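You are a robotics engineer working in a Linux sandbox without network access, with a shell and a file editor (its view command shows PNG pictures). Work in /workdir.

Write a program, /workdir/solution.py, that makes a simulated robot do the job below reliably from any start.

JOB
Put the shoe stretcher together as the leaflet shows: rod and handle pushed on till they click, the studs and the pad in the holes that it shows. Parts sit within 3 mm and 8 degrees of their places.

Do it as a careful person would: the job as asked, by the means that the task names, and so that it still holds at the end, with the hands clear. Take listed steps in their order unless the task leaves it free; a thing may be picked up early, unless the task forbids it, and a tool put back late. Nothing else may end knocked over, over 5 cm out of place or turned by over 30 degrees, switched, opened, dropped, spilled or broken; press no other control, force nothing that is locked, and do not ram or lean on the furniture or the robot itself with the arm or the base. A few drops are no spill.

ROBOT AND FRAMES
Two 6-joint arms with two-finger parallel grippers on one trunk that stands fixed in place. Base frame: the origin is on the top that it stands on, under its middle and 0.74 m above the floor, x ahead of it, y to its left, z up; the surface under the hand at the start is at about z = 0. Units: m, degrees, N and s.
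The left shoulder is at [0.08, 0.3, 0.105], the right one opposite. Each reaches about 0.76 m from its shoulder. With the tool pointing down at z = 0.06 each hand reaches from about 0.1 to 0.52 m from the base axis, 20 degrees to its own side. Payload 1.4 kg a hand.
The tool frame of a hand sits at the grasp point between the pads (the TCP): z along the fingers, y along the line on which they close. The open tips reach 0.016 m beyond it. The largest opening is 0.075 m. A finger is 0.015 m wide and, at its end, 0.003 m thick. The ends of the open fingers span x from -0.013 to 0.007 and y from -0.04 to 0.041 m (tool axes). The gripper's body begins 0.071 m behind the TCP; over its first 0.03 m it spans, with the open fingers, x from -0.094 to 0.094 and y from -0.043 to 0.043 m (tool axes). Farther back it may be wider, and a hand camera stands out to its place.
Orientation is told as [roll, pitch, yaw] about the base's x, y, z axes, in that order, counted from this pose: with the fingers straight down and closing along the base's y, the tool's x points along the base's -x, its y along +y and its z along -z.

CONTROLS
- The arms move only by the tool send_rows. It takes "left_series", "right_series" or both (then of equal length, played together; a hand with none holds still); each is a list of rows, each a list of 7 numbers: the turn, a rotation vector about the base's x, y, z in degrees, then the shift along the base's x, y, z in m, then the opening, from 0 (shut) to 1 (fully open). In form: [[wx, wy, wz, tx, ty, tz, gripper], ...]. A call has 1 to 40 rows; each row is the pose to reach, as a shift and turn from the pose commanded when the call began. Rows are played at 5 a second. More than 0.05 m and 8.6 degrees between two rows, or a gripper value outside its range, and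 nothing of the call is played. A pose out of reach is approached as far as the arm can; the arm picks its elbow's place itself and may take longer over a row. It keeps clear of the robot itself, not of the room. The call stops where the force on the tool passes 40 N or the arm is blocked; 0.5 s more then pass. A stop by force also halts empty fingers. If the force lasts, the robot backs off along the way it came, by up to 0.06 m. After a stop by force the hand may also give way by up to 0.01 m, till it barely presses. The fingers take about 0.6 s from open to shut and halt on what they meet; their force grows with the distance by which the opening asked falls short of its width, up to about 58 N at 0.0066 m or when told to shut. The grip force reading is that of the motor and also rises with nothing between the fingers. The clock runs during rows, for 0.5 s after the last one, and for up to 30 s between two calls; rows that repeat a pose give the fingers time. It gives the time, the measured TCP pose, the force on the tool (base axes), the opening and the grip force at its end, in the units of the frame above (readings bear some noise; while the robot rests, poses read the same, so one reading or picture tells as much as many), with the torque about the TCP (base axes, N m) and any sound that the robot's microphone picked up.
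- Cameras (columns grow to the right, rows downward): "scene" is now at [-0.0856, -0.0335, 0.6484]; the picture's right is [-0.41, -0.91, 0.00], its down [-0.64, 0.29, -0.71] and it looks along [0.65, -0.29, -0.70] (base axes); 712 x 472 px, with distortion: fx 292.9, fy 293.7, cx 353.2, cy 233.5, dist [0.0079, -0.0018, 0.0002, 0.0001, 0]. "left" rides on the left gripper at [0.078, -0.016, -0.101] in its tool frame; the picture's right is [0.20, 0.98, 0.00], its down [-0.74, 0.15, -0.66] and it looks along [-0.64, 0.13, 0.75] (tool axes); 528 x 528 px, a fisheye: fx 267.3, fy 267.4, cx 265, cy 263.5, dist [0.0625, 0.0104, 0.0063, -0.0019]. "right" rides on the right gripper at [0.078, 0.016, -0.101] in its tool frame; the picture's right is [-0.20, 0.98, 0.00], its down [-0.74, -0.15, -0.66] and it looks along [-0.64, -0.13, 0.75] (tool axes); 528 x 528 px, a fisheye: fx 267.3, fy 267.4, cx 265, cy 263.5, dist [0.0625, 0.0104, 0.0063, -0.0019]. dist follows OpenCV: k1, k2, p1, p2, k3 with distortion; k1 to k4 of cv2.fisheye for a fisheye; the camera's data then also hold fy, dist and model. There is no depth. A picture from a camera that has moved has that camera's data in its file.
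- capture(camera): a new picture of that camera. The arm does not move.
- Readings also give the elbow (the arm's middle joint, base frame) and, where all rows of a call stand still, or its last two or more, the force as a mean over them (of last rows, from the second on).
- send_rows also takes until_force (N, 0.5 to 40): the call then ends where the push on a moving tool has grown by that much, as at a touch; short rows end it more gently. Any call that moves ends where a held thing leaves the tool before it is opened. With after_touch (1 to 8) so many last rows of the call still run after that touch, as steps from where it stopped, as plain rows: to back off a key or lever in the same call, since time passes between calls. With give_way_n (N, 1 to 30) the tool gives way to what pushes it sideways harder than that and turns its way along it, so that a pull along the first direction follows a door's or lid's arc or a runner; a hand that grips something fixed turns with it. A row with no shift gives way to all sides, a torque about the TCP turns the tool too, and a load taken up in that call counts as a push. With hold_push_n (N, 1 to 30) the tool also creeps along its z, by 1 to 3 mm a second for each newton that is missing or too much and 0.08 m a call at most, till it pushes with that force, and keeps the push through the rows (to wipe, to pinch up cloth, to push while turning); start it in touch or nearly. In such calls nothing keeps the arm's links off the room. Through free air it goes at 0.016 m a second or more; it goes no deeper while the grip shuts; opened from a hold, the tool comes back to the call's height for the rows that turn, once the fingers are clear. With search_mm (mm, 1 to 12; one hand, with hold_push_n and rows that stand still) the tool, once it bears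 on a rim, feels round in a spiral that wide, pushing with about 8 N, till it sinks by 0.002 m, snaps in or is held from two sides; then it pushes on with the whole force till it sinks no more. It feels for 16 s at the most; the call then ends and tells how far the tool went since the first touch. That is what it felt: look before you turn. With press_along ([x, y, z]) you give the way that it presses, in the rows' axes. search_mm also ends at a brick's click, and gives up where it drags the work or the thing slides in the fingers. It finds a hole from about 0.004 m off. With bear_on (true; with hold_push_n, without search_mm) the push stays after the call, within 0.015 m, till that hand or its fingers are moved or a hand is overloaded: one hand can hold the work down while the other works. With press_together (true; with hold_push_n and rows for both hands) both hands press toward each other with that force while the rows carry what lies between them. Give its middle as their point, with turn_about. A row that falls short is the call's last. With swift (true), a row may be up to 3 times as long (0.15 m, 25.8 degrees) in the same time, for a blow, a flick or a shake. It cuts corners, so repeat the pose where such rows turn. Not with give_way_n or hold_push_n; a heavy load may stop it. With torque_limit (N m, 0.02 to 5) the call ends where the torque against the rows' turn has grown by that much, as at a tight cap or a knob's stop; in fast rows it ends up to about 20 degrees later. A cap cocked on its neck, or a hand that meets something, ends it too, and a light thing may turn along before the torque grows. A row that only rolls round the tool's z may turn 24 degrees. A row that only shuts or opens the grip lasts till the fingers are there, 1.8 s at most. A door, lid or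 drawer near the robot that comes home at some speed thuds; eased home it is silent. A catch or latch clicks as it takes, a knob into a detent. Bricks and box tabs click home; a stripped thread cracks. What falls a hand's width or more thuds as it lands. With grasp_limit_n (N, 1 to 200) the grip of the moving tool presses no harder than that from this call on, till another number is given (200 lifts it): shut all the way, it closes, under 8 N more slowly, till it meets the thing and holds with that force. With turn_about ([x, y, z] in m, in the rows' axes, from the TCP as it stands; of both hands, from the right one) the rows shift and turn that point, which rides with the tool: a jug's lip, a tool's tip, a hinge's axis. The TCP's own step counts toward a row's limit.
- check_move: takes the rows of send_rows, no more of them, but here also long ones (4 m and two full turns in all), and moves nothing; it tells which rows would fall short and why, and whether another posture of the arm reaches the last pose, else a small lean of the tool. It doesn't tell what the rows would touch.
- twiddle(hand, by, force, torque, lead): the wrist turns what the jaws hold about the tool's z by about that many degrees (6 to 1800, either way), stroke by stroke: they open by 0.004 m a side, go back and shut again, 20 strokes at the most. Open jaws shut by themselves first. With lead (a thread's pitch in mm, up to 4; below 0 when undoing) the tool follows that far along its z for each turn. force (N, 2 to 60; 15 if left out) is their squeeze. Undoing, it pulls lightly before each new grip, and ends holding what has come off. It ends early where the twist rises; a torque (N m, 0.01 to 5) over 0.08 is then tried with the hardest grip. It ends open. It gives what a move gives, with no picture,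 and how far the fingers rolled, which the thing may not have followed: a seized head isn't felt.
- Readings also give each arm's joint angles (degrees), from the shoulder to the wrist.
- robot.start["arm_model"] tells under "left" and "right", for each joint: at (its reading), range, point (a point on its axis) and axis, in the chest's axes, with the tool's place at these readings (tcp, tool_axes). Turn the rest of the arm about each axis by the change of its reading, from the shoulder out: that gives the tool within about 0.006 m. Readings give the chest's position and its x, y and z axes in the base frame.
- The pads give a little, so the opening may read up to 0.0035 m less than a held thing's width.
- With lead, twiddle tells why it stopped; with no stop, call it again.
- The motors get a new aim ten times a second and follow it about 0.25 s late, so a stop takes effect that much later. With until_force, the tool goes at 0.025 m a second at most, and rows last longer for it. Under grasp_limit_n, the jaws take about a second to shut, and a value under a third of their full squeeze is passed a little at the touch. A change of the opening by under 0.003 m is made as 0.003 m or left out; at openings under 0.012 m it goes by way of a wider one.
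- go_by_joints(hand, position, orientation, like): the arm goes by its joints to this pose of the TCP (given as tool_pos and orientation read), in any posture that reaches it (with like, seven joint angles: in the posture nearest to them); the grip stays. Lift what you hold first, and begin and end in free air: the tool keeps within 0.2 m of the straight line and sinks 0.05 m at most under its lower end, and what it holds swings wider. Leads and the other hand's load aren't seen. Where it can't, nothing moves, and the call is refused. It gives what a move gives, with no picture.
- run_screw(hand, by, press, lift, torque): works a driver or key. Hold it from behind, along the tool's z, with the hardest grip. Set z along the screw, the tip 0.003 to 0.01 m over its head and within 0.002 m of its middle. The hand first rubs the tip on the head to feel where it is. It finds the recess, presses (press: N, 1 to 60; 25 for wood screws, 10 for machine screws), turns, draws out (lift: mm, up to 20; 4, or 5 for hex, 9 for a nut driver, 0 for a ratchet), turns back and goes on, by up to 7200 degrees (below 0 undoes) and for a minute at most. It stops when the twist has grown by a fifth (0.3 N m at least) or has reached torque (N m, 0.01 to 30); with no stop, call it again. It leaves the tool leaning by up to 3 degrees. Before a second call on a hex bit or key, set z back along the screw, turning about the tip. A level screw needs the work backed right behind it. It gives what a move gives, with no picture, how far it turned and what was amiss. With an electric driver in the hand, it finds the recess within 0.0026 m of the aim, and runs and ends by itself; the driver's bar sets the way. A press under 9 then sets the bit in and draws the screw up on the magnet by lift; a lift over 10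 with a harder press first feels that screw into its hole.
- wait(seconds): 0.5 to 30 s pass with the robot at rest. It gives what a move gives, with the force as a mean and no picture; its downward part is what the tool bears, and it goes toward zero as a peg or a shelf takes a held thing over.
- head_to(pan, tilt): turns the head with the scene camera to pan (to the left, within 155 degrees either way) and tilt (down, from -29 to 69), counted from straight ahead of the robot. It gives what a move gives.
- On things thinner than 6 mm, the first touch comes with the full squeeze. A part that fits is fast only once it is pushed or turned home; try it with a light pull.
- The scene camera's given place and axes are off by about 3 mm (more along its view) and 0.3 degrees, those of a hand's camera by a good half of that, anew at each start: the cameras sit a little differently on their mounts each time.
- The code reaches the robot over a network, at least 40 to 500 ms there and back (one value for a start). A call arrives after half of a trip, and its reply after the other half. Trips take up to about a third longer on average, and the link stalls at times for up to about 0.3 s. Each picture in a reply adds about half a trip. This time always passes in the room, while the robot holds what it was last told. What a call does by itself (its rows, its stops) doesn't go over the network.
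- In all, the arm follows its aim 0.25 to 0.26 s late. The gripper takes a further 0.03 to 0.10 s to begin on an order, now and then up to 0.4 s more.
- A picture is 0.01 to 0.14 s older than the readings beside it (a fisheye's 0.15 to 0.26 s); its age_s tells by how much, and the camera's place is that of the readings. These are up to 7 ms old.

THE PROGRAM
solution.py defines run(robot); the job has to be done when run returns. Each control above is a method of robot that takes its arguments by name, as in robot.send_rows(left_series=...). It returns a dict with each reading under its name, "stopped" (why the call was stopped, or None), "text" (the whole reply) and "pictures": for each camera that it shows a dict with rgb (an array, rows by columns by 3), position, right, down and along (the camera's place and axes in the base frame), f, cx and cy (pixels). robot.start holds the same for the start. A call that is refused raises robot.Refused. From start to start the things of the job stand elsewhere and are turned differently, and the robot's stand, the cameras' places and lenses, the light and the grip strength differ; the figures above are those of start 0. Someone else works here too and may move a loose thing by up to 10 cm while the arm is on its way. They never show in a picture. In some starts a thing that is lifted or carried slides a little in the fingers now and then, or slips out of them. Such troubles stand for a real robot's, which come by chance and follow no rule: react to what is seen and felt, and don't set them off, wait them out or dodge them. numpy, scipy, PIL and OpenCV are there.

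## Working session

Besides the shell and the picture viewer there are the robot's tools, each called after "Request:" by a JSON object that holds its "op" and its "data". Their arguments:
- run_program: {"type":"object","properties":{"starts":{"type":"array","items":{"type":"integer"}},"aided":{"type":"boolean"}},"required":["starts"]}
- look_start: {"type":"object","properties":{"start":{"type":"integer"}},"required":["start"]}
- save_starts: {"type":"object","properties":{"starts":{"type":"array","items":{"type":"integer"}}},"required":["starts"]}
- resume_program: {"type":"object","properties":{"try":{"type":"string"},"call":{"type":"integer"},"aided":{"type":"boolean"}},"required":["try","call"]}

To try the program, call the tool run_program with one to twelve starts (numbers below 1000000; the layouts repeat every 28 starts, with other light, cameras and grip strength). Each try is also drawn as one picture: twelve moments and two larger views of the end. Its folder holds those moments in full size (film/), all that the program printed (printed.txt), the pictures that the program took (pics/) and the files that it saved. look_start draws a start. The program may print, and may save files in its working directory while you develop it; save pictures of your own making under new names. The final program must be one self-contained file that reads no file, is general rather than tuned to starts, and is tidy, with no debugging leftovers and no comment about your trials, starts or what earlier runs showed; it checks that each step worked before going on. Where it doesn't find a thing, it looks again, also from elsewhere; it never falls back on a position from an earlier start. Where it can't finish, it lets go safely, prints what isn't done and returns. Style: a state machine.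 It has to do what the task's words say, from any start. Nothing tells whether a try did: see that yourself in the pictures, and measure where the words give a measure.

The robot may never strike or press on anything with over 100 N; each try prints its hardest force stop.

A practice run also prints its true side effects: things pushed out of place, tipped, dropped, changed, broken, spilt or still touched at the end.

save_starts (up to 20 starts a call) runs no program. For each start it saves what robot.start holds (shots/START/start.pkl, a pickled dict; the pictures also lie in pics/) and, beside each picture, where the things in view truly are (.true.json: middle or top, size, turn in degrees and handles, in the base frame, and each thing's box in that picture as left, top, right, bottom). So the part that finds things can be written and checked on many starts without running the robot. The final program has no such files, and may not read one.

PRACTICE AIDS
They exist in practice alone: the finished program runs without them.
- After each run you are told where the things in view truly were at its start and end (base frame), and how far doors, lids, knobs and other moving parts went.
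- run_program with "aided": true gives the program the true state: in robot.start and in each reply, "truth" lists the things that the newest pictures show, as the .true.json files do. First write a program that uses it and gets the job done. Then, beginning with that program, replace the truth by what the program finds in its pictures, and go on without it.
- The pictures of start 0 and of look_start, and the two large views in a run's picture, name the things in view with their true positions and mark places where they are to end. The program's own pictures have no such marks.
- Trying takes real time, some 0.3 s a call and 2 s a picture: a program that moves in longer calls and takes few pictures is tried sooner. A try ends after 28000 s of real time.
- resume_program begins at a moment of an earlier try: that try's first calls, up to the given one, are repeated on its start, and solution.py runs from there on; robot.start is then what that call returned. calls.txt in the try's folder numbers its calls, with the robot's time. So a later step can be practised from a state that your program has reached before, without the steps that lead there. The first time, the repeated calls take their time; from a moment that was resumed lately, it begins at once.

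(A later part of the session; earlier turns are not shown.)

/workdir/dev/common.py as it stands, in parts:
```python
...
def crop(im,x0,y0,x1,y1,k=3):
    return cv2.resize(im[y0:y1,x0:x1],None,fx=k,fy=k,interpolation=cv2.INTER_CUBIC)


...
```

Request:
{"op": "run_program", "data": {"starts": [964710,686373,259544,256239,234317,376106,423577,751767,229200,915516,627264,500949], "aided": false}}

```text
start 964710: the program ran to its end; ended at 716 s after 339 calls; force stops 0; side effects: none; picture: runs/044_start964710/film.png
truly, at the start (base frame, m): stretcher toe block middle [0.379, -0.19, 0.031], turned 126.0 degrees; length spacer middle [0.471, -0.488, 0.035], turned -46.0 degrees; stretcher heel block middle [0.693, -0.44, 0.032], turned 127.0 degrees; bunion stud middle [0.183, -0.217, 0.032], turned -46.0 degrees; bunion stud middle [0.216, -0.251, 0.032], turned -46.0 degrees; bunion stud middle [0.25, -0.286, 0.032], turned -46.0 degrees; instep pad middle [0.244, -0.193, 0.032], turned -46.0 degrees; stretcher rod middle [0.368, -0.38, 0.033], turned -136.0 degrees; stretcher handle middle [0.561, -0.546, 0.034], turned 128.0 degrees; parts rack middle [0.385, -0.384, 0.021], turned -46.0 degrees; shoe stretcher project board middle [0.45, -0.322, 0.005], turned -46.0 degrees
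truly, at the end (base frame, m): stretcher toe block middle [0.372, -0.18, 0.031], turned 131.0 degrees; length spacer middle [0.44, -0.256, 0.032], turned -48.0 degrees; stretcher heel block middle [0.473, -0.293, 0.032], turned -48.0 degrees; bunion stud middle [0.391, -0.176, 0.043], turned 27.0 degrees; bunion stud middle [0.349, -0.18, 0.039], turned -93.0 degrees; bunion stud middle [0.357, -0.138, 0.036], turned -63.0 degrees; instep pad middle [0.396, -0.207, 0.049], turned 147.0 degrees; stretcher handle middle [0.503, -0.327, 0.033], turned -146.0 degrees; parts rack middle [0.385, -0.384, 0.021], turned -46.0 degrees; shoe stretcher project board middle [0.45, -0.322, 0.005], turned -46.0 degrees
The shoe stretcher is put together.

start 686373: the program ran to its end; ended at 815 s after 390 calls; force stops 0; side effects: none; picture: runs/044_start686373/film.png
truly, at the start (base frame, m): stretcher toe block middle [0.392, -0.19, 0.031], turned 128.0 degrees; length spacer middle [0.495, -0.484, 0.035], turned -44.0 degrees; stretcher heel block middle [0.687, -0.411, 0.032], turned 152.0 degrees; bunion stud middle [0.198, -0.223, 0.032], turned -44.0 degrees; bunion stud middle [0.232, -0.257, 0.032], turned -44.0 degrees; bunion stud middle [0.266, -0.291, 0.032], turned -44.0 degrees; instep pad middle [0.257, -0.198, 0.032], turned -44.0 degrees; stretcher rod middle [0.387, -0.38, 0.033], turned -134.0 degrees; stretcher handle middle [0.586, -0.54, 0.034], turned 130.0 degrees; parts rack middle [0.404, -0.384, 0.021], turned -44.0 degrees; shoe stretcher project board middle [0.467, -0.319, 0.005], turned -44.0 degrees
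truly, at the end (base frame, m): stretcher toe block middle [0.387, -0.18, 0.031], turned 132.0 degrees; length spacer middle [0.456, -0.255, 0.032], turned -47.0 degrees; stretcher heel block middle [0.489, -0.29, 0.032], turned -47.0 degrees; bunion stud middle [0.406, -0.175, 0.043], turned 27.0 degrees; bunion stud middle [0.363, -0.18, 0.039], turned -107.0 degrees; bunion stud middle [0.371, -0.138, 0.036], turned -32.0 degrees; instep pad middle [0.411, -0.207, 0.049], turned -77.0 degrees; stretcher handle middle [0.52, -0.324, 0.033], turned -139.0 degrees; parts rack middle [0.405, -0.384, 0.021], turned -44.0 degrees; shoe stretcher project board middle [0.467, -0.319, 0.005], turned -44.0 degrees
The shoe stretcher is put together.

start 259544: the program ran to its end; ended at 1172 s after 528 calls; force stops 0; side effects: none; picture: runs/044_start259544/film.png
truly, at the start (base frame, m): stretcher toe block middle [0.356, 0.09, 0.031], turned 171.0 degrees; length spacer middle [0.635, -0.049, 0.035], turned 0.0 degrees; stretcher heel block middle [0.735, 0.09, 0.032], turned 0.0 degrees; bunion stud middle [0.24, -0.07, 0.032], turned 0.0 degrees; bunion stud middle [0.288, -0.07, 0.032], turned 0.0 degrees; bunion stud middle [0.336, -0.07, 0.032], turned 0.0 degrees; instep pad middle [0.265, -0.01, 0.032], turned 0.0 degrees; stretcher rod middle [0.485, -0.049, 0.033], turned -90.0 degrees; stretcher handle middle [0.739, -0.025, 0.034], turned 174.0 degrees; shoe stretcher leaflet middle [0.544, 0.334, 0.133], turned 2.0 degrees; shoe stretcher project board middle [0.5, 0.05, 0.005], turned 0.0 degrees; parts rack middle [0.5, -0.04, 0.021], turned 0.0 degrees
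truly, at the end (base frame, m): stretcher toe block middle [0.373, 0.091, 0.031], turned -176.0 degrees; length spacer middle [0.475, 0.099, 0.032], turned 4.0 degrees; stretcher heel block middle [0.522, 0.103, 0.032], turned 4.0 degrees; bunion stud middle [0.381, 0.109, 0.043], turned -56.0 degrees; bunion stud middle [0.358, 0.073, 0.039], turned -12.0 degrees; bunion stud middle [0.331, 0.105, 0.036], turned -56.0 degrees; instep pad middle [0.409, 0.094, 0.049], turned -27.0 degrees; stretcher handle middle [0.569, 0.105, 0.033], turned 99.0 degrees; shoe stretcher leaflet middle [0.544, 0.334, 0.133], turned 2.0 degrees
The shoe stretcher is put together.

start 256239: the program ran to its end; ended at 914 s after 417 calls; force stops 0; side effects: none; picture: runs/044_start256239/film.png
truly, at the start (base frame, m): stretcher toe block middle [0.346, -0.075, 0.031], turned 127.0 degrees; length spacer middle [0.448, -0.37, 0.035], turned -45.0 degrees; stretcher heel block middle [0.667, -0.338, 0.032], turned 161.0 degrees; bunion stud middle [0.152, -0.108, 0.032], turned -45.0 degrees; bunion stud middle [0.186, -0.141, 0.032], turned -45.0 degrees; bunion stud middle [0.22, -0.175, 0.032], turned -45.0 degrees; instep pad middle [0.211, -0.083, 0.032], turned -45.0 degrees; stretcher rod middle [0.341, -0.265, 0.033], turned -135.0 degrees; parts rack middle [0.358, -0.269, 0.021], turned -45.0 degrees; shoe stretcher project board middle [0.421, -0.205, 0.005], turned -45.0 degrees; shoe stretcher leaflet middle [0.636, -0.009, 0.133], turned -45.0 degrees
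truly, at the end (base frame, m): stretcher toe block middle [0.337, -0.066, 0.031], turned 134.0 degrees; length spacer middle [0.408, -0.139, 0.032], turned -46.0 degrees; stretcher heel block middle [0.442, -0.174, 0.032], turned -46.0 degrees; bunion stud middle [0.356, -0.061, 0.043], turned -151.0 degrees; bunion stud middle [0.313, -0.067, 0.039], turned 30.0 degrees; bunion stud middle [0.32, -0.025, 0.036], turned 149.0 degrees; instep pad middle [0.362, -0.092, 0.049], turned -16.0 degrees; stretcher handle middle [0.474, -0.207, 0.033], turned 52.0 degrees; parts rack middle [0.359, -0.269, 0.021], turned -44.0 degrees
The shoe stretcher is put together.

start 234317: the program ran to its end; ended at 754 s after 378 calls; force stops 0; side effects: none; picture: runs/044_start234317/film.png
truly, at the start (base frame, m): stretcher toe block middle [0.32, -0.121, 0.031], turned 125.0 degrees; length spacer middle [0.41, -0.42, 0.035], turned -47.0 degrees; stretcher heel block middle [0.633, -0.398, 0.032], turned -93.0 degrees; bunion stud middle [0.124, -0.147, 0.032], turned -47.0 degrees; bunion stud middle [0.157, -0.182, 0.032], turned -47.0 degrees; bunion stud middle [0.19, -0.217, 0.032], turned -47.0 degrees; instep pad middle [0.185, -0.124, 0.032], turned -47.0 degrees; stretcher rod middle [0.307, -0.311, 0.033], turned -137.0 degrees; stretcher handle middle [0.499, -0.479, 0.034], turned 127.0 degrees; shoe stretcher project board middle [0.39, -0.254, 0.005], turned -47.0 degrees; parts rack middle [0.324, -0.315, 0.021], turned -47.0 degrees; shoe stretcher leaflet middle [0.597, -0.044, 0.133], turned -46.0 degrees
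truly, at the end (base frame, m): stretcher toe block middle [0.309, -0.11, 0.031], turned 131.0 degrees; length spacer middle [0.378, -0.186, 0.032], turned -48.0 degrees; stretcher heel block middle [0.411, -0.221, 0.032], turned -47.0 degrees; bunion stud middle [0.328, -0.105, 0.043], turned -17.0 degrees; bunion stud middle [0.285, -0.109, 0.039], turned -9.0 degrees; bunion stud middle [0.294, -0.068, 0.036], turned -138.0 degrees; instep pad middle [0.333, -0.136, 0.049], turned 132.0 degrees; stretcher handle middle [0.441, -0.255, 0.033], turned -142.0 degrees; parts rack middle [0.324, -0.316, 0.021], turned -47.0 degrees; shoe stretcher project board middle [0.39, -0.254, 0.005], turned -47.0 degrees
The shoe stretcher is put together.

start 376106: the program ran to its end; ended at 689 s after 360 calls; force stops 0; side effects: none; picture: runs/044_start376106/film.png
truly, at the start (base frame, m): stretcher toe block middle [0.315, -0.047, 0.031], turned 126.0 degrees; length spacer middle [0.414, -0.342, 0.035], turned -45.0 degrees; stretcher heel block middle [0.593, -0.333, 0.032], turned 67.0 degrees; bunion stud middle [0.12, -0.078, 0.032], turned -45.0 degrees; bunion stud middle [0.154, -0.112, 0.032], turned -45.0 degrees; bunion stud middle [0.188, -0.146, 0.032], turned -45.0 degrees; instep pad middle [0.18, -0.053, 0.032], turned -45.0 degrees; stretcher rod middle [0.308, -0.237, 0.033], turned -135.0 degrees; stretcher handle middle [0.505, -0.399, 0.034], turned 136.0 degrees; parts rack middle [0.325, -0.24, 0.021], turned -45.0 degrees; shoe stretcher project board middle [0.389, -0.177, 0.005], turned -45.0 degrees; shoe stretcher leaflet middle [0.635, -0.005, 0.133], turned -46.0 degrees
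truly, at the end (base frame, m): stretcher toe block middle [0.308, -0.037, 0.031], turned 131.0 degrees; length spacer middle [0.376, -0.113, 0.032], turned -48.0 degrees; stretcher heel block middle [0.408, -0.148, 0.032], turned -48.0 degrees; bunion stud middle [0.326, -0.032, 0.043], turned -123.0 degrees; bunion stud middle [0.285, -0.037, 0.039], turned 161.0 degrees; bunion stud middle [0.293, 0.005, 0.036], turned -33.0 degrees; instep pad middle [0.332, -0.063, 0.049], turned -48.0 degrees; stretcher handle middle [0.439, -0.183, 0.033], turned -140.0 degrees; parts rack middle [0.325, -0.241, 0.021], turned -45.0 degrees; shoe stretcher project board middle [0.389, -0.177, 0.005], turned -45.0 degrees
The shoe stretcher is put together.

start 423577: the program ran to its end; ended at 752 s after 375 calls; force stops 0; side effects: none; picture: runs/044_start423577/film.png
truly, at the start (base frame, m): stretcher toe block middle [0.377, -0.181, 0.031], turned 127.0 degrees; length spacer middle [0.482, -0.475, 0.035], turned -44.0 degrees; stretcher heel block middle [0.663, -0.477, 0.032], turned 145.0 degrees; bunion stud middle [0.183, -0.216, 0.032], turned -44.0 degrees; bunion stud middle [0.218, -0.249, 0.032], turned -44.0 degrees; bunion stud middle [0.252, -0.282, 0.032], turned -44.0 degrees; instep pad middle [0.243, -0.19, 0.032], turned -44.0 degrees; stretcher rod middle [0.374, -0.371, 0.033], turned -134.0 degrees; stretcher handle middle [0.574, -0.529, 0.034], turned 137.0 degrees; shoe stretcher project board middle [0.454, -0.31, 0.005], turned -44.0 degrees; parts rack middle [0.391, -0.374, 0.021], turned -44.0 degrees; shoe stretcher leaflet middle [0.668, -0.12, 0.133], turned -44.0 degrees
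truly, at the end (base frame, m): stretcher toe block middle [0.37, -0.173, 0.031], turned 132.0 degrees; length spacer middle [0.44, -0.247, 0.032], turned -47.0 degrees; stretcher heel block middle [0.473, -0.282, 0.032], turned -47.0 degrees; bunion stud middle [0.389, -0.168, 0.043], turned 74.0 degrees; bunion stud middle [0.347, -0.173, 0.039], turned -92.0 degrees; bunion stud middle [0.354, -0.131, 0.036], turned -61.0 degrees; instep pad middle [0.394, -0.199, 0.049], turned 163.0 degrees; stretcher handle middle [0.505, -0.315, 0.033], turned -138.0 degrees; parts rack middle [0.391, -0.375, 0.021], turned -44.0 degrees; shoe stretcher project board middle [0.454, -0.31, 0.005], turned -44.0 degrees
The shoe stretcher is put together.

start 751767: the program ran to its end; ended at 836 s after 374 calls; force stops 0; side effects: none; picture: runs/044_start751767/film.png
truly, at the start (base frame, m): stretcher toe block middle [0.397, -0.059, 0.031], turned 123.0 degrees; length spacer middle [0.481, -0.359, 0.035], turned -48.0 degrees; stretcher heel block middle [0.66, -0.38, 0.032], turned 50.0 degrees; bunion stud middle [0.201, -0.08, 0.032], turned -48.0 degrees; bunion stud middle [0.233, -0.116, 0.032], turned -48.0 degrees; bunion stud middle [0.265, -0.151, 0.032], turned -48.0 degrees; instep pad middle [0.262, -0.058, 0.032], turned -48.0 degrees; stretcher rod middle [0.381, -0.248, 0.033], turned -138.0 degrees; stretcher handle middle [0.569, -0.419, 0.034], turned 126.0 degrees; parts rack middle [0.398, -0.253, 0.021], turned -48.0 degrees; shoe stretcher project board middle [0.464, -0.192, 0.005], turned -48.0 degrees; shoe stretcher leaflet middle [0.661, 0.025, 0.133], turned -45.0 degrees
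truly, at the end (base frame, m): stretcher toe block middle [0.389, -0.054, 0.031], turned 129.0 degrees; length spacer middle [0.455, -0.132, 0.032], turned -50.0 degrees; stretcher heel block middle [0.487, -0.168, 0.032], turned -50.0 degrees; bunion stud middle [0.408, -0.05, 0.043], turned -124.0 degrees; bunion stud middle [0.366, -0.053, 0.039], turned 26.0 degrees; bunion stud middle [0.376, -0.011, 0.036], turned 160.0 degrees; instep pad middle [0.413, -0.081, 0.049], turned 130.0 degrees; stretcher handle middle [0.516, -0.204, 0.033], turned -146.0 degrees; parts rack middle [0.398, -0.252, 0.021], turned -47.0 degrees
The shoe stretcher is put together.

start 229200: the program ran to its end; ended at 1092 s after 499 calls; force stops 0; side effects: none; picture: runs/044_start229200/film.png
truly, at the start (base frame, m): stretcher toe block middle [0.256, 0.09, 0.031], turned 173.0 degrees; length spacer middle [0.535, -0.049, 0.035], turned 0.0 degrees; stretcher heel block middle [0.684, 0.166, 0.032], turned 76.0 degrees; bunion stud middle [0.14, -0.07, 0.032], turned 0.0 degrees; bunion stud middle [0.188, -0.07, 0.032], turned 0.0 degrees; bunion stud middle [0.236, -0.07, 0.032], turned 0.0 degrees; instep pad middle [0.165, -0.01, 0.032], turned 0.0 degrees; stretcher rod middle [0.385, -0.049, 0.033], turned -90.0 degrees; stretcher handle middle [0.639, -0.025, 0.034], turned -179.0 degrees; shoe stretcher leaflet middle [0.401, 0.339, 0.133], turned -1.0 degrees; shoe stretcher project board middle [0.4, 0.05, 0.005], turned 0.0 degrees; parts rack middle [0.4, -0.04, 0.021], turned 0.0 degrees
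truly, at the end (base frame, m): stretcher toe block middle [0.245, 0.092, 0.031], turned -180.0 degrees; length spacer middle [0.347, 0.095, 0.032], turned 1.0 degrees; stretcher heel block middle [0.395, 0.096, 0.032], turned 1.0 degrees; bunion stud middle [0.254, 0.109, 0.043], turned -72.0 degrees; bunion stud middle [0.229, 0.075, 0.039], turned -25.0 degrees; bunion stud middle [0.204, 0.109, 0.036], turned 159.0 degrees; instep pad middle [0.28, 0.093, 0.049], turned -163.0 degrees; stretcher handle middle [0.441, 0.096, 0.033], turned 94.0 degrees; shoe stretcher leaflet middle [0.401, 0.339, 0.133], turned -1.0 degrees
The shoe stretcher is put together.

start 915516: the program ran to its end; ended at 809 s after 406 calls; force stops 0; side effects: none; picture: runs/044_start915516/film.png
truly, at the start (base frame, m): stretcher toe block middle [0.373, -0.172, 0.031], turned 126.0 degrees; length spacer middle [0.471, -0.468, 0.035], turned -45.0 degrees; stretcher heel block middle [0.661, -0.442, 0.032], turned -80.0 degrees; bunion stud middle [0.178, -0.203, 0.032], turned -45.0 degrees; bunion stud middle [0.212, -0.237, 0.032], turned -45.0 degrees; bunion stud middle [0.246, -0.271, 0.032], turned -45.0 degrees; instep pad middle [0.238, -0.178, 0.032], turned -45.0 degrees; stretcher rod middle [0.366, -0.362, 0.033], turned -135.0 degrees; stretcher handle middle [0.562, -0.525, 0.034], turned 129.0 degrees; parts rack middle [0.383, -0.366, 0.021], turned -45.0 degrees; shoe stretcher project board middle [0.446, -0.302, 0.005], turned -45.0 degrees; shoe stretcher leaflet middle [0.627, -0.068, 0.133], turned -45.0 degrees
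truly, at the end (base frame, m): stretcher toe block middle [0.366, -0.162, 0.031], turned 130.0 degrees; length spacer middle [0.434, -0.239, 0.032], turned -48.0 degrees; stretcher heel block middle [0.466, -0.274, 0.032], turned -48.0 degrees; bunion stud middle [0.386, -0.158, 0.043], turned 72.0 degrees; bunion stud middle [0.343, -0.162, 0.039], turned -111.0 degrees; bunion stud middle [0.352, -0.12, 0.036], turned -154.0 degrees; instep pad middle [0.39, -0.19, 0.049], turned 176.0 degrees; stretcher handle middle [0.497, -0.309, 0.033], turned -143.0 degrees; parts rack middle [0.383, -0.367, 0.021], turned -45.0 degrees; shoe stretcher project board middle [0.447, -0.303, 0.005], turned -45.0 degrees
The shoe stretcher is put together.

start 627264: the program ran to its end; ended at 977 s after 460 calls; force stops 0; side effects: none; picture: runs/044_start627264/film.png
truly, at the start (base frame, m): stretcher toe block middle [0.383, -0.047, 0.031], turned 126.0 degrees; length spacer middle [0.481, -0.343, 0.035], turned -45.0 degrees; stretcher heel block middle [0.691, -0.323, 0.032], turned -155.0 degrees; bunion stud middle [0.188, -0.078, 0.032], turned -45.0 degrees; bunion stud middle [0.222, -0.112, 0.032], turned -45.0 degrees; bunion stud middle [0.256, -0.146, 0.032], turned -45.0 degrees; instep pad middle [0.248, -0.053, 0.032], turned -45.0 degrees; stretcher rod middle [0.376, -0.237, 0.033], turned -135.0 degrees; stretcher handle middle [0.571, -0.4, 0.034], turned 129.0 degrees; parts rack middle [0.393, -0.241, 0.021], turned -45.0 degrees; shoe stretcher project board middle [0.456, -0.178, 0.005], turned -45.0 degrees; shoe stretcher leaflet middle [0.668, 0.016, 0.133], turned -46.0 degrees
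truly, at the end (base frame, m): stretcher toe block middle [0.379, -0.037, 0.031], turned 134.0 degrees; length spacer middle [0.449, -0.111, 0.032], turned -46.0 degrees; stretcher heel block middle [0.482, -0.145, 0.032], turned -47.0 degrees; bunion stud middle [0.397, -0.032, 0.043], turned -57.0 degrees; bunion stud middle [0.355, -0.037, 0.039], turned 58.0 degrees; bunion stud middle [0.363, 0.005, 0.036], turned 73.0 degrees; instep pad middle [0.404, -0.063, 0.049], turned 42.0 degrees; stretcher handle middle [0.514, -0.178, 0.033], turned 53.0 degrees; parts rack middle [0.401, -0.241, 0.021], turned -45.0 degrees
The shoe stretcher is put together.

start 500949: the program ran to its end; ended at 929 s after 384 calls; force stops 0; side effects: none; picture: runs/044_start500949/film.png
truly, at the start (base frame, m): stretcher toe block middle [0.366, -0.036, 0.031], turned 121.0 degrees; length spacer middle [0.437, -0.339, 0.035], turned -50.0 degrees; stretcher heel block middle [0.635, -0.334, 0.032], turned 152.0 degrees; bunion stud middle [0.168, -0.048, 0.032], turned -50.0 degrees; bunion stud middle [0.199, -0.085, 0.032], turned -50.0 degrees; bunion stud middle [0.23, -0.122, 0.032], turned -50.0 degrees; instep pad middle [0.231, -0.029, 0.032], turned -50.0 degrees; stretcher rod middle [0.341, -0.224, 0.033], turned -140.0 degrees; parts rack middle [0.357, -0.229, 0.021], turned -50.0 degrees; shoe stretcher project board middle [0.427, -0.172, 0.005], turned -50.0 degrees; shoe stretcher leaflet middle [0.662, 0.027, 0.133], turned -46.0 degrees
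truly, at the end (base frame, m): stretcher toe block middle [0.352, -0.023, 0.031], turned 127.0 degrees; length spacer middle [0.416, -0.104, 0.032], turned -52.0 degrees; stretcher heel block middle [0.445, -0.141, 0.032], turned -52.0 degrees; bunion stud middle [0.371, -0.02, 0.043], turned 128.0 degrees; bunion stud middle [0.329, -0.022, 0.039], turned -172.0 degrees; bunion stud middle [0.34, 0.02, 0.036], turned 157.0 degrees; instep pad middle [0.375, -0.052, 0.049], turned -66.0 degrees; stretcher handle middle [0.474, -0.177, 0.033], turned -153.0 degrees; parts rack middle [0.358, -0.229, 0.021], turned -50.0 degrees
The shoe stretcher is put together.
```

```bash
cd /workdir && sed -n 1,115p src/b2_parts.py && cat src/b3_parts.py
```

```text
# Each part's frame has its origin on the side that goes on first and x along the way it comes off.
# The board's frame lies on the mat, x along the board toward the stretcher's handle, y toward the leaflet.

MAT_HEIGHT, RACK_HEIGHT = 0.009, 0.0073
BOARD_WIDTH = 0.33
AXIS_HEIGHT = 24  # mm, of the bores in both blocks
UP = frame(EZ, -EX, (0, 0, 0))
HOLES = [(-117.05, 17, 2.23), (-117.05, -17, 2.23), (-92.05, 17, 5.64), (-92.05, -17, 5.64),
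         (-67.05, 17, 9.41), (-67.05, -17, 9.41), (-40.05, 0, 14.98)]


def board_solids():
    return [Solid(box((-292, 292), (-156.8, 156.8), (-0.02, 0)), "mat", opaque=False, samples=200, blur=0.15),
            Solid(box((-300, 300), (-165, 165), (-9, -0.1)), margin=0)]


def rack_solids():
    posts = [(-260.5, -30), (-212.5, -30), (-164.5, -30), (-235.5, 30)]
    cradles = [(-47, -9.3, 12.5, 24), (42, -9.3, 12.5, 24), (125, -9.2, 16, 19), (146, -9.2, 16, 19),
               (229, 15, 13, 20), (244, 15, 13, 17)]  # x, y, half width, height
    return ([Solid(box((-285, 285), (-60, 60), (7.29, 7.31)), "lit wood", opaque=False, samples=160, blur=0.15),
             Solid(box((-285, 285), (-60, 60), (0, 7.2)), margin=0)]
            + [Solid(carry(shift(x, y, 0) @ UP, lathe([(7, 9), (23.3, 9)], 12)), margin=0) for x, y in posts]
            + [Solid(box((x - 4, x + 4), (y + sign * half, y + sign * (half - 7)), (7, top)))
               for x, y, half, top in cradles for sign in (1, -1)])


def leaflet_solids():
    face = np.vstack([box((-210, 210), (-96.5, -93), (0,)), box((-210, 210), (56, 59.5), (265,))])
    stand = np.vstack([box((-208, 208), (-93, 96.5), (0,)), box((-208, 208), (59.5,), (262,))])
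    return [Solid(face, "white", roughness=1.5, margin=5), Solid(stand, "white", samples=0)]


def toe_solids():
    """Its cross-sections are halves of rounded boxes: (x, half width, height)."""
    sections = [(-152, 2.85, 10.44), (-149, 12.18, 15.96), (-142, 20.11, 20.96), (-130, 28.07, 25.23),
                (-112, 35, 28.35), (-90, 38.61, 31.14), (-66, 38.68, 34.5), (-35, 32.22, 40.91), (-2, 25.6, 44.15)]
    angles = np.linspace(0, math.pi, 17)
    across, up = np.sign(np.cos(angles)) * np.abs(np.cos(angles)) ** 0.517, np.abs(np.sin(angles)) ** 0.517
    rings = [np.column_stack([np.full(17, x), half * across, height * up - AXIS_HEIGHT]) for x, half, height in sections]
    return ([Solid(np.vstack(half), "beech", roughness=0.4, blur=0.4) for half in (rings[:6], rings[5:])]
            + [Solid(lathe([(-2, 8.5), (0, 8.5)]), "brass", opaque=False, roughness=0.2)]
            + [disc(np.array(hole), (-0.15, hole[1] * 0.005, 1), 2.55, "hole", blur=1.0) for hole in HOLES])


def heel_solids():
    outline = [(0.7, 24.87), (2, 25.66), (30, 26.15), (38, 25.17), (44, 22.81), (49, 19.13), (52, 14.36), (53.8, 7.32)]
    levels = [(0, 1), (3.35, 0), (43, 0), (46, 3.23)]  # height, and how far its edges are rounded off there
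    corners = [[27.25 + (x - 27.25) * (1 - inset / 27), sign * y * (1 - inset / 26), z - AXIS_HEIGHT]
               for x, y in outline for sign in (1, -1) for z, inset in levels]
    return ([Solid(corners, "beech", roughness=0.3, samples=120)]
            + [Solid(lathe([(x, 9.07), (x + 0.45, 9.07)]), "brass", opaque=False) for x in (0, 53.9)])


def rod_solids():
    band = lathe([(0, 1), (143, 1)], 16) * [1, 3.8, 2.9] + [0, 0, 1.1]
    return [Solid(band, "steel", roughness=0.3, samples=120, blur=1.0, upright=True),
            Solid(lathe([(20.55, 7.78), (26.5, 7.78)]), "brass"), Solid(lathe([(0, 4), (143, 4)], 12))]


def handle_solids():
    bar = lathe([(-26.3, 4.7), (-25.3, 5.7), (25.3, 5.7), (26.3, 4.7)], 20)
    return [Solid(lathe([(0, 8.86), (32.6, 8.86)]), "red"), Solid(carry(frame(EY, EZ, (25.75, 0, 0)), bar), "red")]


def button_solids(colour, *head):
    return [Solid(lathe(head), colour), Solid(lathe([(-13, 2.3), (0, 2.3)], 12), colour, roughness=0.2)]


SHAPES = {
    "board": board_solids(), "rack": rack_solids(), "leaflet": leaflet_solids(), "toe": toe_solids(),
    "heel": heel_solids(), "rod": rod_solids(), "spacer": [Solid(lathe([(0, 11.8), (39.5, 11.8)]), "black")],
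    "handle": handle_solids(),
    **{name: button_solids("white in shade", (0, 7.96), (6.08, 7.96), (9.11, 6.94), (10.74, 2.93))
       for name in ("stud1", "stud2", "stud3")},
    "pad": button_solids("blue", (0, 13.72), (7.29, 13.72), (10.17, 10.83), (11.8, 5)),
}


def finger_solids(sign):
    tip = np.vstack([box((6.23, -5.69), (0, 2.75), (15.35,)), box((6.3, -31.69), (0.79, 8.02), (-14,))])
    root = np.vstack([box((6.4, -31.8), (0.69, 8.12), (-13,)), box((7, -62), (0, 26), (-50,)),
                      box((7, -88), (0, 26), (-72,))])
    return [Solid(tip * [1, sign, 1], "finger", margin=1), Solid(root * [1, sign, 1], "finger", margin=2, samples=0)]


FINGERS = {sign: finger_solids(sign) for sign in (1, -1)}
PALM = Solid(box((7, -90), (-46, 46), (-61, -95)), margin=2)
NECK = Solid(carry(shift(-44, 0, 0) @ UP, lathe([(-200, 31), (-90, 31)], 12)), margin=2)
CAMERA_BLOCK = Solid(box((-11.5, 11.5), (-11.5, 11.5), (-24, 0)), margin=3)
LIMBS = [Solid(lathe([(-40, 50), (145, 50)], 8), margin=10), Solid(lathe([(-40, 50), (UPPER_ARM / MM + 40, 50)], 8), margin=10),
         Solid(lathe([(-40, 45), (FOREARM / MM + 30, 34)], 12), margin=15),
         Solid(lathe([(-30, 34), (WRIST / MM + 35, 33)], 12), margin=15),
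         Solid(lathe([(0, 31), (92, 31)], 12), margin=5)]  # the fifth joint's motor stands out from the wrist
HAND_CAMERA = {side: frame((0.203 * sign, 0.979, 0), (-0.643, 0.133 * sign, 0.754), (0.078, -0.016 * sign, -0.101))
               for side, sign in (("left", 1), ("right", -1))}
TABLE = Solid(box((-1000, 1500), (-1500, 1500), (-50, 0)))
STAND = [Solid(carry(UP, lathe([(0, 50), (60, 50), (110, 36)], 12)), margin=8),
         Solid(np.vstack([box((-25, 25), (-25, 25), (100,)), box((-250, -10), (-70, 70), (700,))]), margin=10),
         *[Solid(box((25, 96), (200 * sign, 400 * sign), (0, 8))) for sign in (1, -1)]]


def part_solids(name, pose):
    return [(solid, righted(pose) if solid.upright else pose) for solid in SHAPES[name]]


def hand_solids(side, opening):
    """The gripper's solids with their poses in the tool's frame."""
    result = [(solid, shift(0, sign * opening / 2, 0)) for sign in (1, -1) for solid in FINGERS[sign]]
    return result + [(PALM, np.eye(4)), (NECK, np.eye(4)), (CAMERA_BLOCK, HAND_CAMERA[side])]


def arm_solids(chain):
    points = [chain.points[0] * [1, 1, 0], *chain.points[1:5], chain.points[4] - chain.axes[4]]
    return [(solid, frame(unit(b - a), chain.axes[1], a)) for solid, a, b in zip(LIMBS, points, points[1:])]


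# ---------------------------------------------------------------- how the parts are held and where they belong

TIP_LENGTH, TIP_HALF_WIDTH = 15.35 * MM, 6 * MM


class Grip:
    """A way to hold a part: the tool's pose in the part's frame and the point midway between the pads.

    mounts: the part can be put on with it. excess: how much wider the part is for a hand that comes askew.
    """

    def __init__(self, cost, tool, point, width, mounts, excess=0.0):
        self.cost, self.tool, self.point, self.width, self.mounts, self.excess = cost, tool, point, width, mounts, excess

    def opening(self, play):
        return min(self.width + self.excess + play, MAX_OPENING)


def pinches(cost, point, width, depths, pitches, base=FINGERS_DOWN, mounts=True, pitch_cost=0.0, excess=0):
    """Grips that close along the y of `base` on a point (mm), with the fingertips a depth (mm) past it.

    The hand is pitched about that line, with its camera on either side; the mouth's side is better.
    """
    point = np.array(point) * MM
    return [Grip(cost + 1.2 * flip + 0.5 * rank + pitch_cost * pitch ** 2,
                 shift(point) @ base @ turn(pitch * EY) @ turn(flip * math.pi * EZ) @ shift(0, 0, depth * MM - TIP_LENGTH),
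                 point, width * MM, mounts, excess * MM)
            for pitch in np.array(pitches) * DEG for flip in (0, 1) for rank, depth in enumerate(depths)]


def spins(degrees):
    return [turn(angle * DEG * EX) for angle in range(0, 360, degrees)]


def lying(name, attitude, key=0):
    """A thing in an attitude with its lowest point at height 0 and its solid number `key` over the origin."""
    lowest = min(carry(attitude, solid.corners)[:, 2].min() for solid in SHAPES[name] if solid.opaque)
    return shift(*-carry(attitude, SHAPES[name][key].centre)[:2], -lowest) @ attitude


class Part:
    """All that is known of a part beforehand.

    seat: its pose at home in the toe block's frame. entry: how far (mm) it is engaged there.
    twins: turns that leave it looking the same. rests: how it may lie on a level top, the usual way
    first. push: the force that seats it, or the most that is tried if it clicks. above: how much
    higher (mm) it is lined up, to keep it off the mat.
    """

    def __init__(self, name, seat, entry, grips, twins, rests, push, clicks=False, above=0, key=0):
        self.seat, self.entry, self.grips, self.twins = seat, entry * MM, grips, twins
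        self.rests, self.key = [lying(name, attitude, key) for attitude in rests], key
        self.push, self.clicks, self.above = push, clicks, above * MM
        self.on_rod = abs(seat[0, 0]) > 0.5


def button(name, hole, width, head, slope):
    base = inverse(UP) @ FINGERS_DOWN
    grips = pinches(0, (head, 0, 0), width, [1.7], range(-60, 61, 10), base, pitch_cost=4)
    grips += pinches(1, (head, 0, 0), width, [1.7], range(70, 291, 20), base, mounts=False)
    return Part(name, shift(np.array(HOLES[hole]) * MM + 1.2 * MM * EZ) @ UP, 12, grips, spins(15),
                [turn(-slope * DEG * EY), turn(90 * DEG * EY)], 15)


def heel_grips():
    around, above = range(-180, 180, 10), range(-70, 71, 5)
    grips = [grip for cost, x in ((0, 20), (0.2, 10), (0.2, 30)) for grip in pinches(cost, (x, 0, 2), 52, [4], around)]
    grips += pinches(0.3, (20, 0, 13), 52, [4], above)
    grips += pinches(0.5, (27.2, 0, 11), 54.5, [4], sorted({*around, *above}), turn(90 * DEG * EZ) @ FINGERS_DOWN, False)
    for yaw in (-20, 20, 70, 110):
        grips += pinches(3, (24, 0, 12), 52, [4], above, turn(yaw * DEG * EZ) @ FINGERS_DOWN, False, excess=9)
    return grips


PARTS = {
    "rod": Part("rod", shift(-0.0206, 0, 0), 20.6,
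                [grip for cost, x in ((0, 80), (0.3, 65), (0.6, 50), (1.5, 100))
                 for grip in pinches(cost, (x, 0, 0), 8, [6, 2.5], range(-50, 51, 10))],
                spins(15), [turn(1.86 * DEG * EY)], 34, clicks=True, key=1),
    "spacer": Part("spacer", shift(0.0059, 0, 0), 116.5, pinches(0, (19.75, 0, 0), 23.6, [5], range(-60, 61, 10)),
                   spins(15), [np.eye(4), UP], 6),
    "heel": Part("heel", shift(0.046, 0, 0), 76.4, heel_grips(), spins(360),
                 spins(90) + [UP], 8, above=4),
    "handle": Part("handle", shift(0.1032, 0, 0), 19.2,
                   pinches(0, (25.75, 0, 0), 53.6, [6, 3], range(-60, 61, 5)),
                   spins(180), [np.eye(4)], 34, clicks=True),
    "stud1": button("stud1", 0, 16, 3.7, 24), "stud2": button("stud2", 3, 16, 3.7, 24),
    "stud3": button("stud3", 4, 16, 3.7, 24), "pad": button("pad", 6, 27.4, 4.2, 41),
}
ON_RACK = {"rod": shift(-0.086, -0.009, 0.0237), "spacer": shift(0.115, -0.009, 0.0262),
           "handle": shift(0.222, 0.015, 0.0252), "pad": shift(-0.2353, 0.03, 0.0237) @ UP,
           "stud1": shift(-0.1644, -0.03, 0.0237) @ UP, "stud2": shift(-0.2124, -0.03, 0.0237) @ UP,
           "stud3": shift(-0.2604, -0.03, 0.0237) @ UP}
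```

View /workdir/runs/044_start259544/film.png

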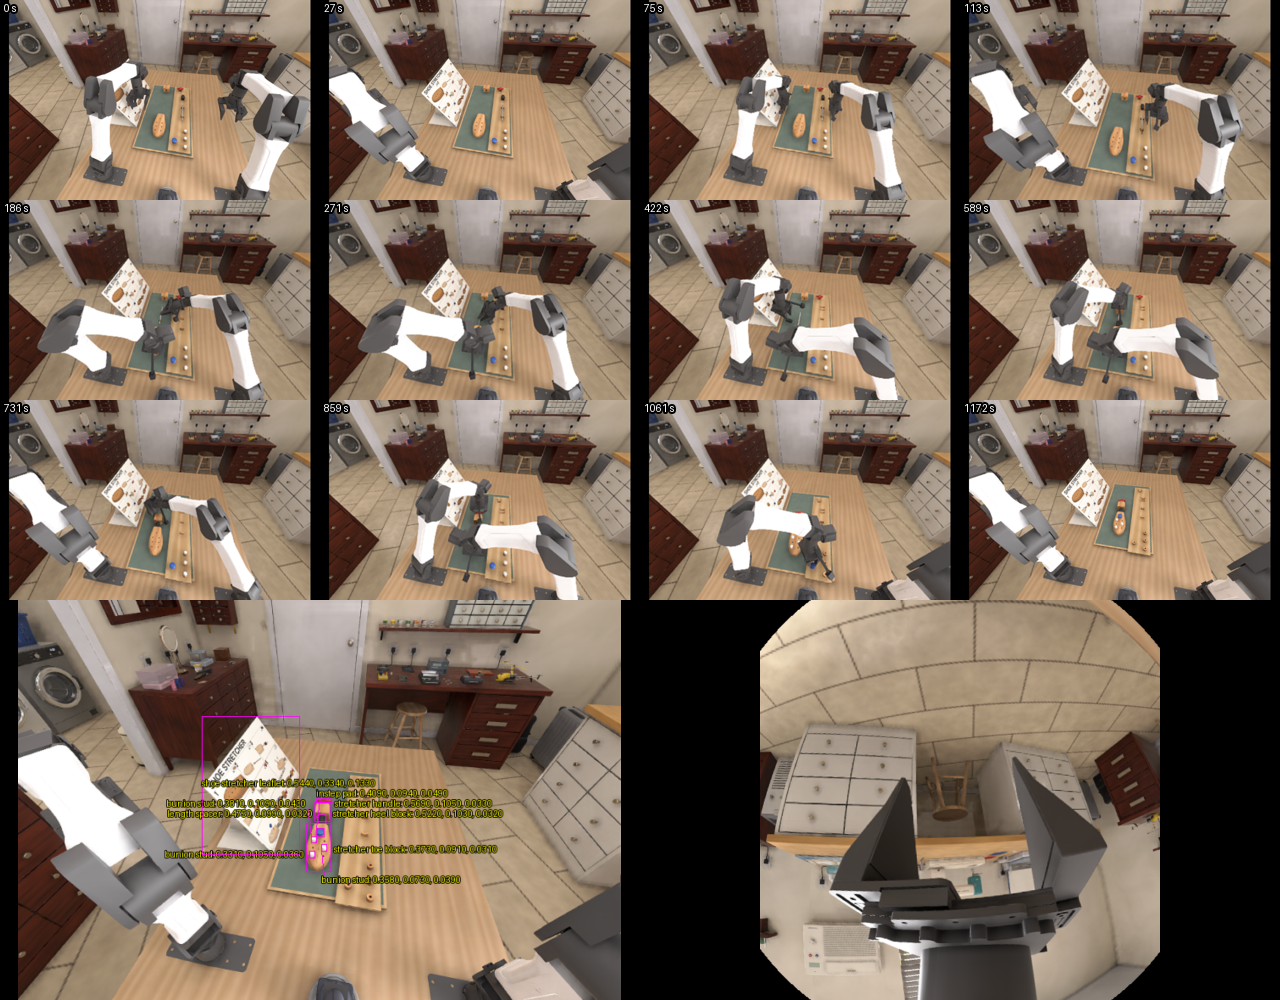

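```bash
cd /workdir && cat > dev/endcheck.py <<'EOF'
import numpy as np,sys
# start: toe, spacer, heel, studs x3, pad, handle  (true end middles, mm)
D={
964710:[(372,-180),(440,-256),(473,-293),(391,-176),(349,-180),(357,-138),(396,-207),(503,-327)],
686373:[(387,-180),(456,-255),(489,-290),(406,-175),(363,-180),(371,-138),(411,-207),(520,-324)],
259544:[(373,91),(475,99),(522,103),(381,109),(358,73),(331,105),(409,94),(569,105)],
256239:[(337,-66),(408,-139),(442,-174),(356,-61),(313,-67),(320,-25),(362,-92),(474,-207)],
234317:[(309,-110),(378,-186),(411,-221),(328,-105),(285,-109),(294,-68),(333,-136),(441,-255)],
376106:[(308,-37),(376,-113),(408,-148),(326,-32),(285,-37),(293,5),(332,-63),(439,-183)],
423577:[(370,-173),(440,-247),(473,-282),(389,-168),(347,-173),(354,-131),(394,-199),(505,-315)],
751767:[(389,-54),(455,-132),(487,-168),(408,-50),(366,-53),(376,-11),(413,-81),(516,-204)],
229200:[(245,92),(347,95),(395,96),(254,109),(229,75),(204,109),(280,93),(441,96)],
915516:[(366,-162),(434,-239),(466,-274),(386,-158),(343,-162),(352,-120),(390,-190),(497,-309)],
627264:[(379,-37),(449,-111),(482,-145),(397,-32),(355,-37),(363,5),(404,-63),(514,-178)],
500949:[(352,-23),(416,-104),(445,-141),(371,-20),(329,-22),(340,20),(375,-52),(474,-177)],
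}
if len(sys.argv)>1: D=eval(open(sys.argv[1]).read())
names='spacer heel studA studB studC pad handle'.split()
want=np.array([(76+5.9+19.75,0),(76+46+27.2,0),(76-67.05,17),(76-92.05,-17),(76-117.05,17),(76-40.05,0),(76+103.2+16.3,0)])
print('start  ',*['%13s'%n for n in names],' worst')
for k,p in D.items():
    p=np.array(p,float);u=p[7]-p[0];u/=np.linalg.norm(u);v=np.array([-u[1],u[0]])
    r=(p[1:]-p[0])@np.array([u,v]).T-want
    print(k,*['%6.1f %6.1f'%tuple(x) for x in r],' %.1f'%np.linalg.norm(r,axis=1).max())
EOF
python3 dev/endcheck.py
python3 - <<'EOF'
import glob,os
from PIL import Image,ImageDraw
S=[964710,686373,259544,256239,234317,376106,423577,751767,229200,915516,627264,500949]
W=Image.new('RGB',(4*420,3*420))
for i,s in enumerate(S):
    fs=sorted(glob.glob(f'/workdir/runs/044_start{s}/pics/*.png')+glob.glob(f'/workdir/runs/044_start{s}/pics/*.jpg'))
    print(s,len(fs),[os.path.basename(f) for f in fs[-4:]])
EOF
tail -15 runs/044_start964710/calls.txt | cut -c1-220
```

```text
start          spacer          heel         studA         studB         studC           pad        handle  worst
964710    0.3    0.2    2.4    0.2    0.7   -0.2    0.7   -0.2   -0.3   -0.3    0.2   -0.0    1.4   -0.0  2.4
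686373    0.3   -0.2    0.8    0.3    0.3    0.4   -0.2   -0.6   -0.7   -0.3    0.2   -0.7    0.5   -0.0  0.9
259544    0.7    0.7    0.3    1.4    0.3    0.4   -0.2    0.1    0.2   -0.0    0.2    0.4    1.0   -0.0  1.4
256239    0.2    0.1    1.4    0.0    0.7    0.1    0.0   -0.9   -0.2   -0.6    0.1   -0.2    1.1    0.0  1.4
234317    1.0   -0.1    1.5    0.7    0.1    0.4   -0.8   -0.1   -0.1    0.2   -0.6    0.2    0.6   -0.0  1.7
376106    0.3   -0.1    0.2    0.3   -0.7   -0.3    0.7   -0.1   -0.2   -0.1   -0.6    0.5    0.7   -0.0  0.8
423577    0.2   -0.3    0.8   -0.5    0.5    0.2    0.2    0.3   -0.4    0.3   -0.6   -0.5    0.4    0.0  0.9
751767    0.5   -0.0    1.1    1.1    0.3    0.1    0.4    0.1   -0.2    0.9    0.2    0.9    1.0    0.0  1.6
229200    0.4    0.9    0.9    0.9    0.4   -0.2   -0.3    0.3    0.4    0.8   -0.9    0.3    0.5    0.0  1.3
915516    1.1   -0.5    0.9    0.1    1.4    0.6    0.7   -0.2    0.4    0.5    0.9   -0.7    1.4   -0.0  1.5
627264    0.2   -0.6    0.0   -0.3   -0.1   -0.5   -0.5   -0.3   -0.4    0.5    0.1    0.1   -0.3    0.0  0.6
500949    1.6   -0.1    1.0   -0.4    0.5   -0.2    1.0   -0.4   -0.1    0.3    1.1    0.0    1.0   -0.0  1.6
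964710 132 ['376_right.png', '379_right.png', '382_right.png', '384_right.png']
686373 150 ['430_right.png', '433_right.png', '436_right.png', '438_right.png']
259544 174 ['561_right.png', '577_scene.png', '578_left.png', '579_right.png']
256239 162 ['458_right.png', '461_right.png', '465_right.png', '467_right.png']
234317 138 ['416_right.png', '419_right.png', '423_right.png', '425_right.png']
376106 138 ['396_right.png', '399_right.png', '402_right.png', '404_right.png']
423577 145 ['413_right.png', '416_right.png', '419_right.png', '421_right.png']
751767 145 ['413_right.png', '416_right.png', '419_right.png', '421_right.png']
229200 182 ['542_left.png', '545_left.png', '548_left.png', '550_left.png']
915516 158 ['444_right.png', '447_right.png', '450_right.png', '452_right.png']
627264 161 ['486_right.png', '507_scene.png', '508_left.png', '509_right.png']
500949 148 ['425_right.png', '428_right.png', '432_right.png', '434_right.png']
325 688.2 s send_rows
326 688.4 s capture
327 692.4 s send_rows
328 692.6 s capture
329 698.1 s send_rows
330 698.3 s capture
331 700.0 s send_rows
332 701.4 s send_rows
333 701.6 s capture
334 704.0 s send_rows
335 705.9 s send_rows
336 706.1 s capture
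337 710.8 s send_rows
338 711.0 s capture
339 715.6 s send_rows
```

```bash
cd /workdir && python3 - <<'EOF'
import glob,os
from PIL import Image,ImageDraw
S=[964710,686373,259544,256239,234317,376106,423577,751767,229200,915516,627264,500949]
W=Image.new('RGB',(4*400,3*400))
for i,s in enumerate(S):
    fs=sorted(glob.glob(f'/workdir/runs/044_start{s}/pics/*.png'))
    f=fs[-4] if 'scene' in fs[-3] else fs[-1]
    im=Image.open(f).convert('RGB').crop((64,40,464,440))
    ImageDraw.Draw(im).text((4,4),str(s),fill=(255,255,0))
    W.paste(im,(i%4*400,i//4*400))
W.save('/workdir/v/final_closeups.png')
EOF
for d in runs/044_*; do echo $d $(grep -ci click $d/calls.txt) $(grep -ciE "thud|crack" $d/calls.txt) $(wc -l < $d/printed.txt) $(cmp $d/solution.py solution.py && echo same); done; head -5 runs/044_start964710/calls.txt; cat runs/044_start964710/printed.txt
```

```text
runs/044_start229200 0 0 1 same
runs/044_start234317 0 0 1 same
runs/044_start256239 0 0 1 same
runs/044_start259544 0 0 1 same
runs/044_start376106 0 0 1 same
runs/044_start423577 0 0 1 same
runs/044_start500949 0 0 1 same
runs/044_start627264 0 0 1 same
runs/044_start686373 0 0 1 same
runs/044_start751767 0 0 1 same
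runs/044_start915516 0 0 1 same
runs/044_start964710 0 0 1 same
1 0.2 s capture
2 1.0 s capture
3 5.8 s send_rows
4 6.0 s capture
5 10.5 s send_rows
The shoe stretcher is put together.
```

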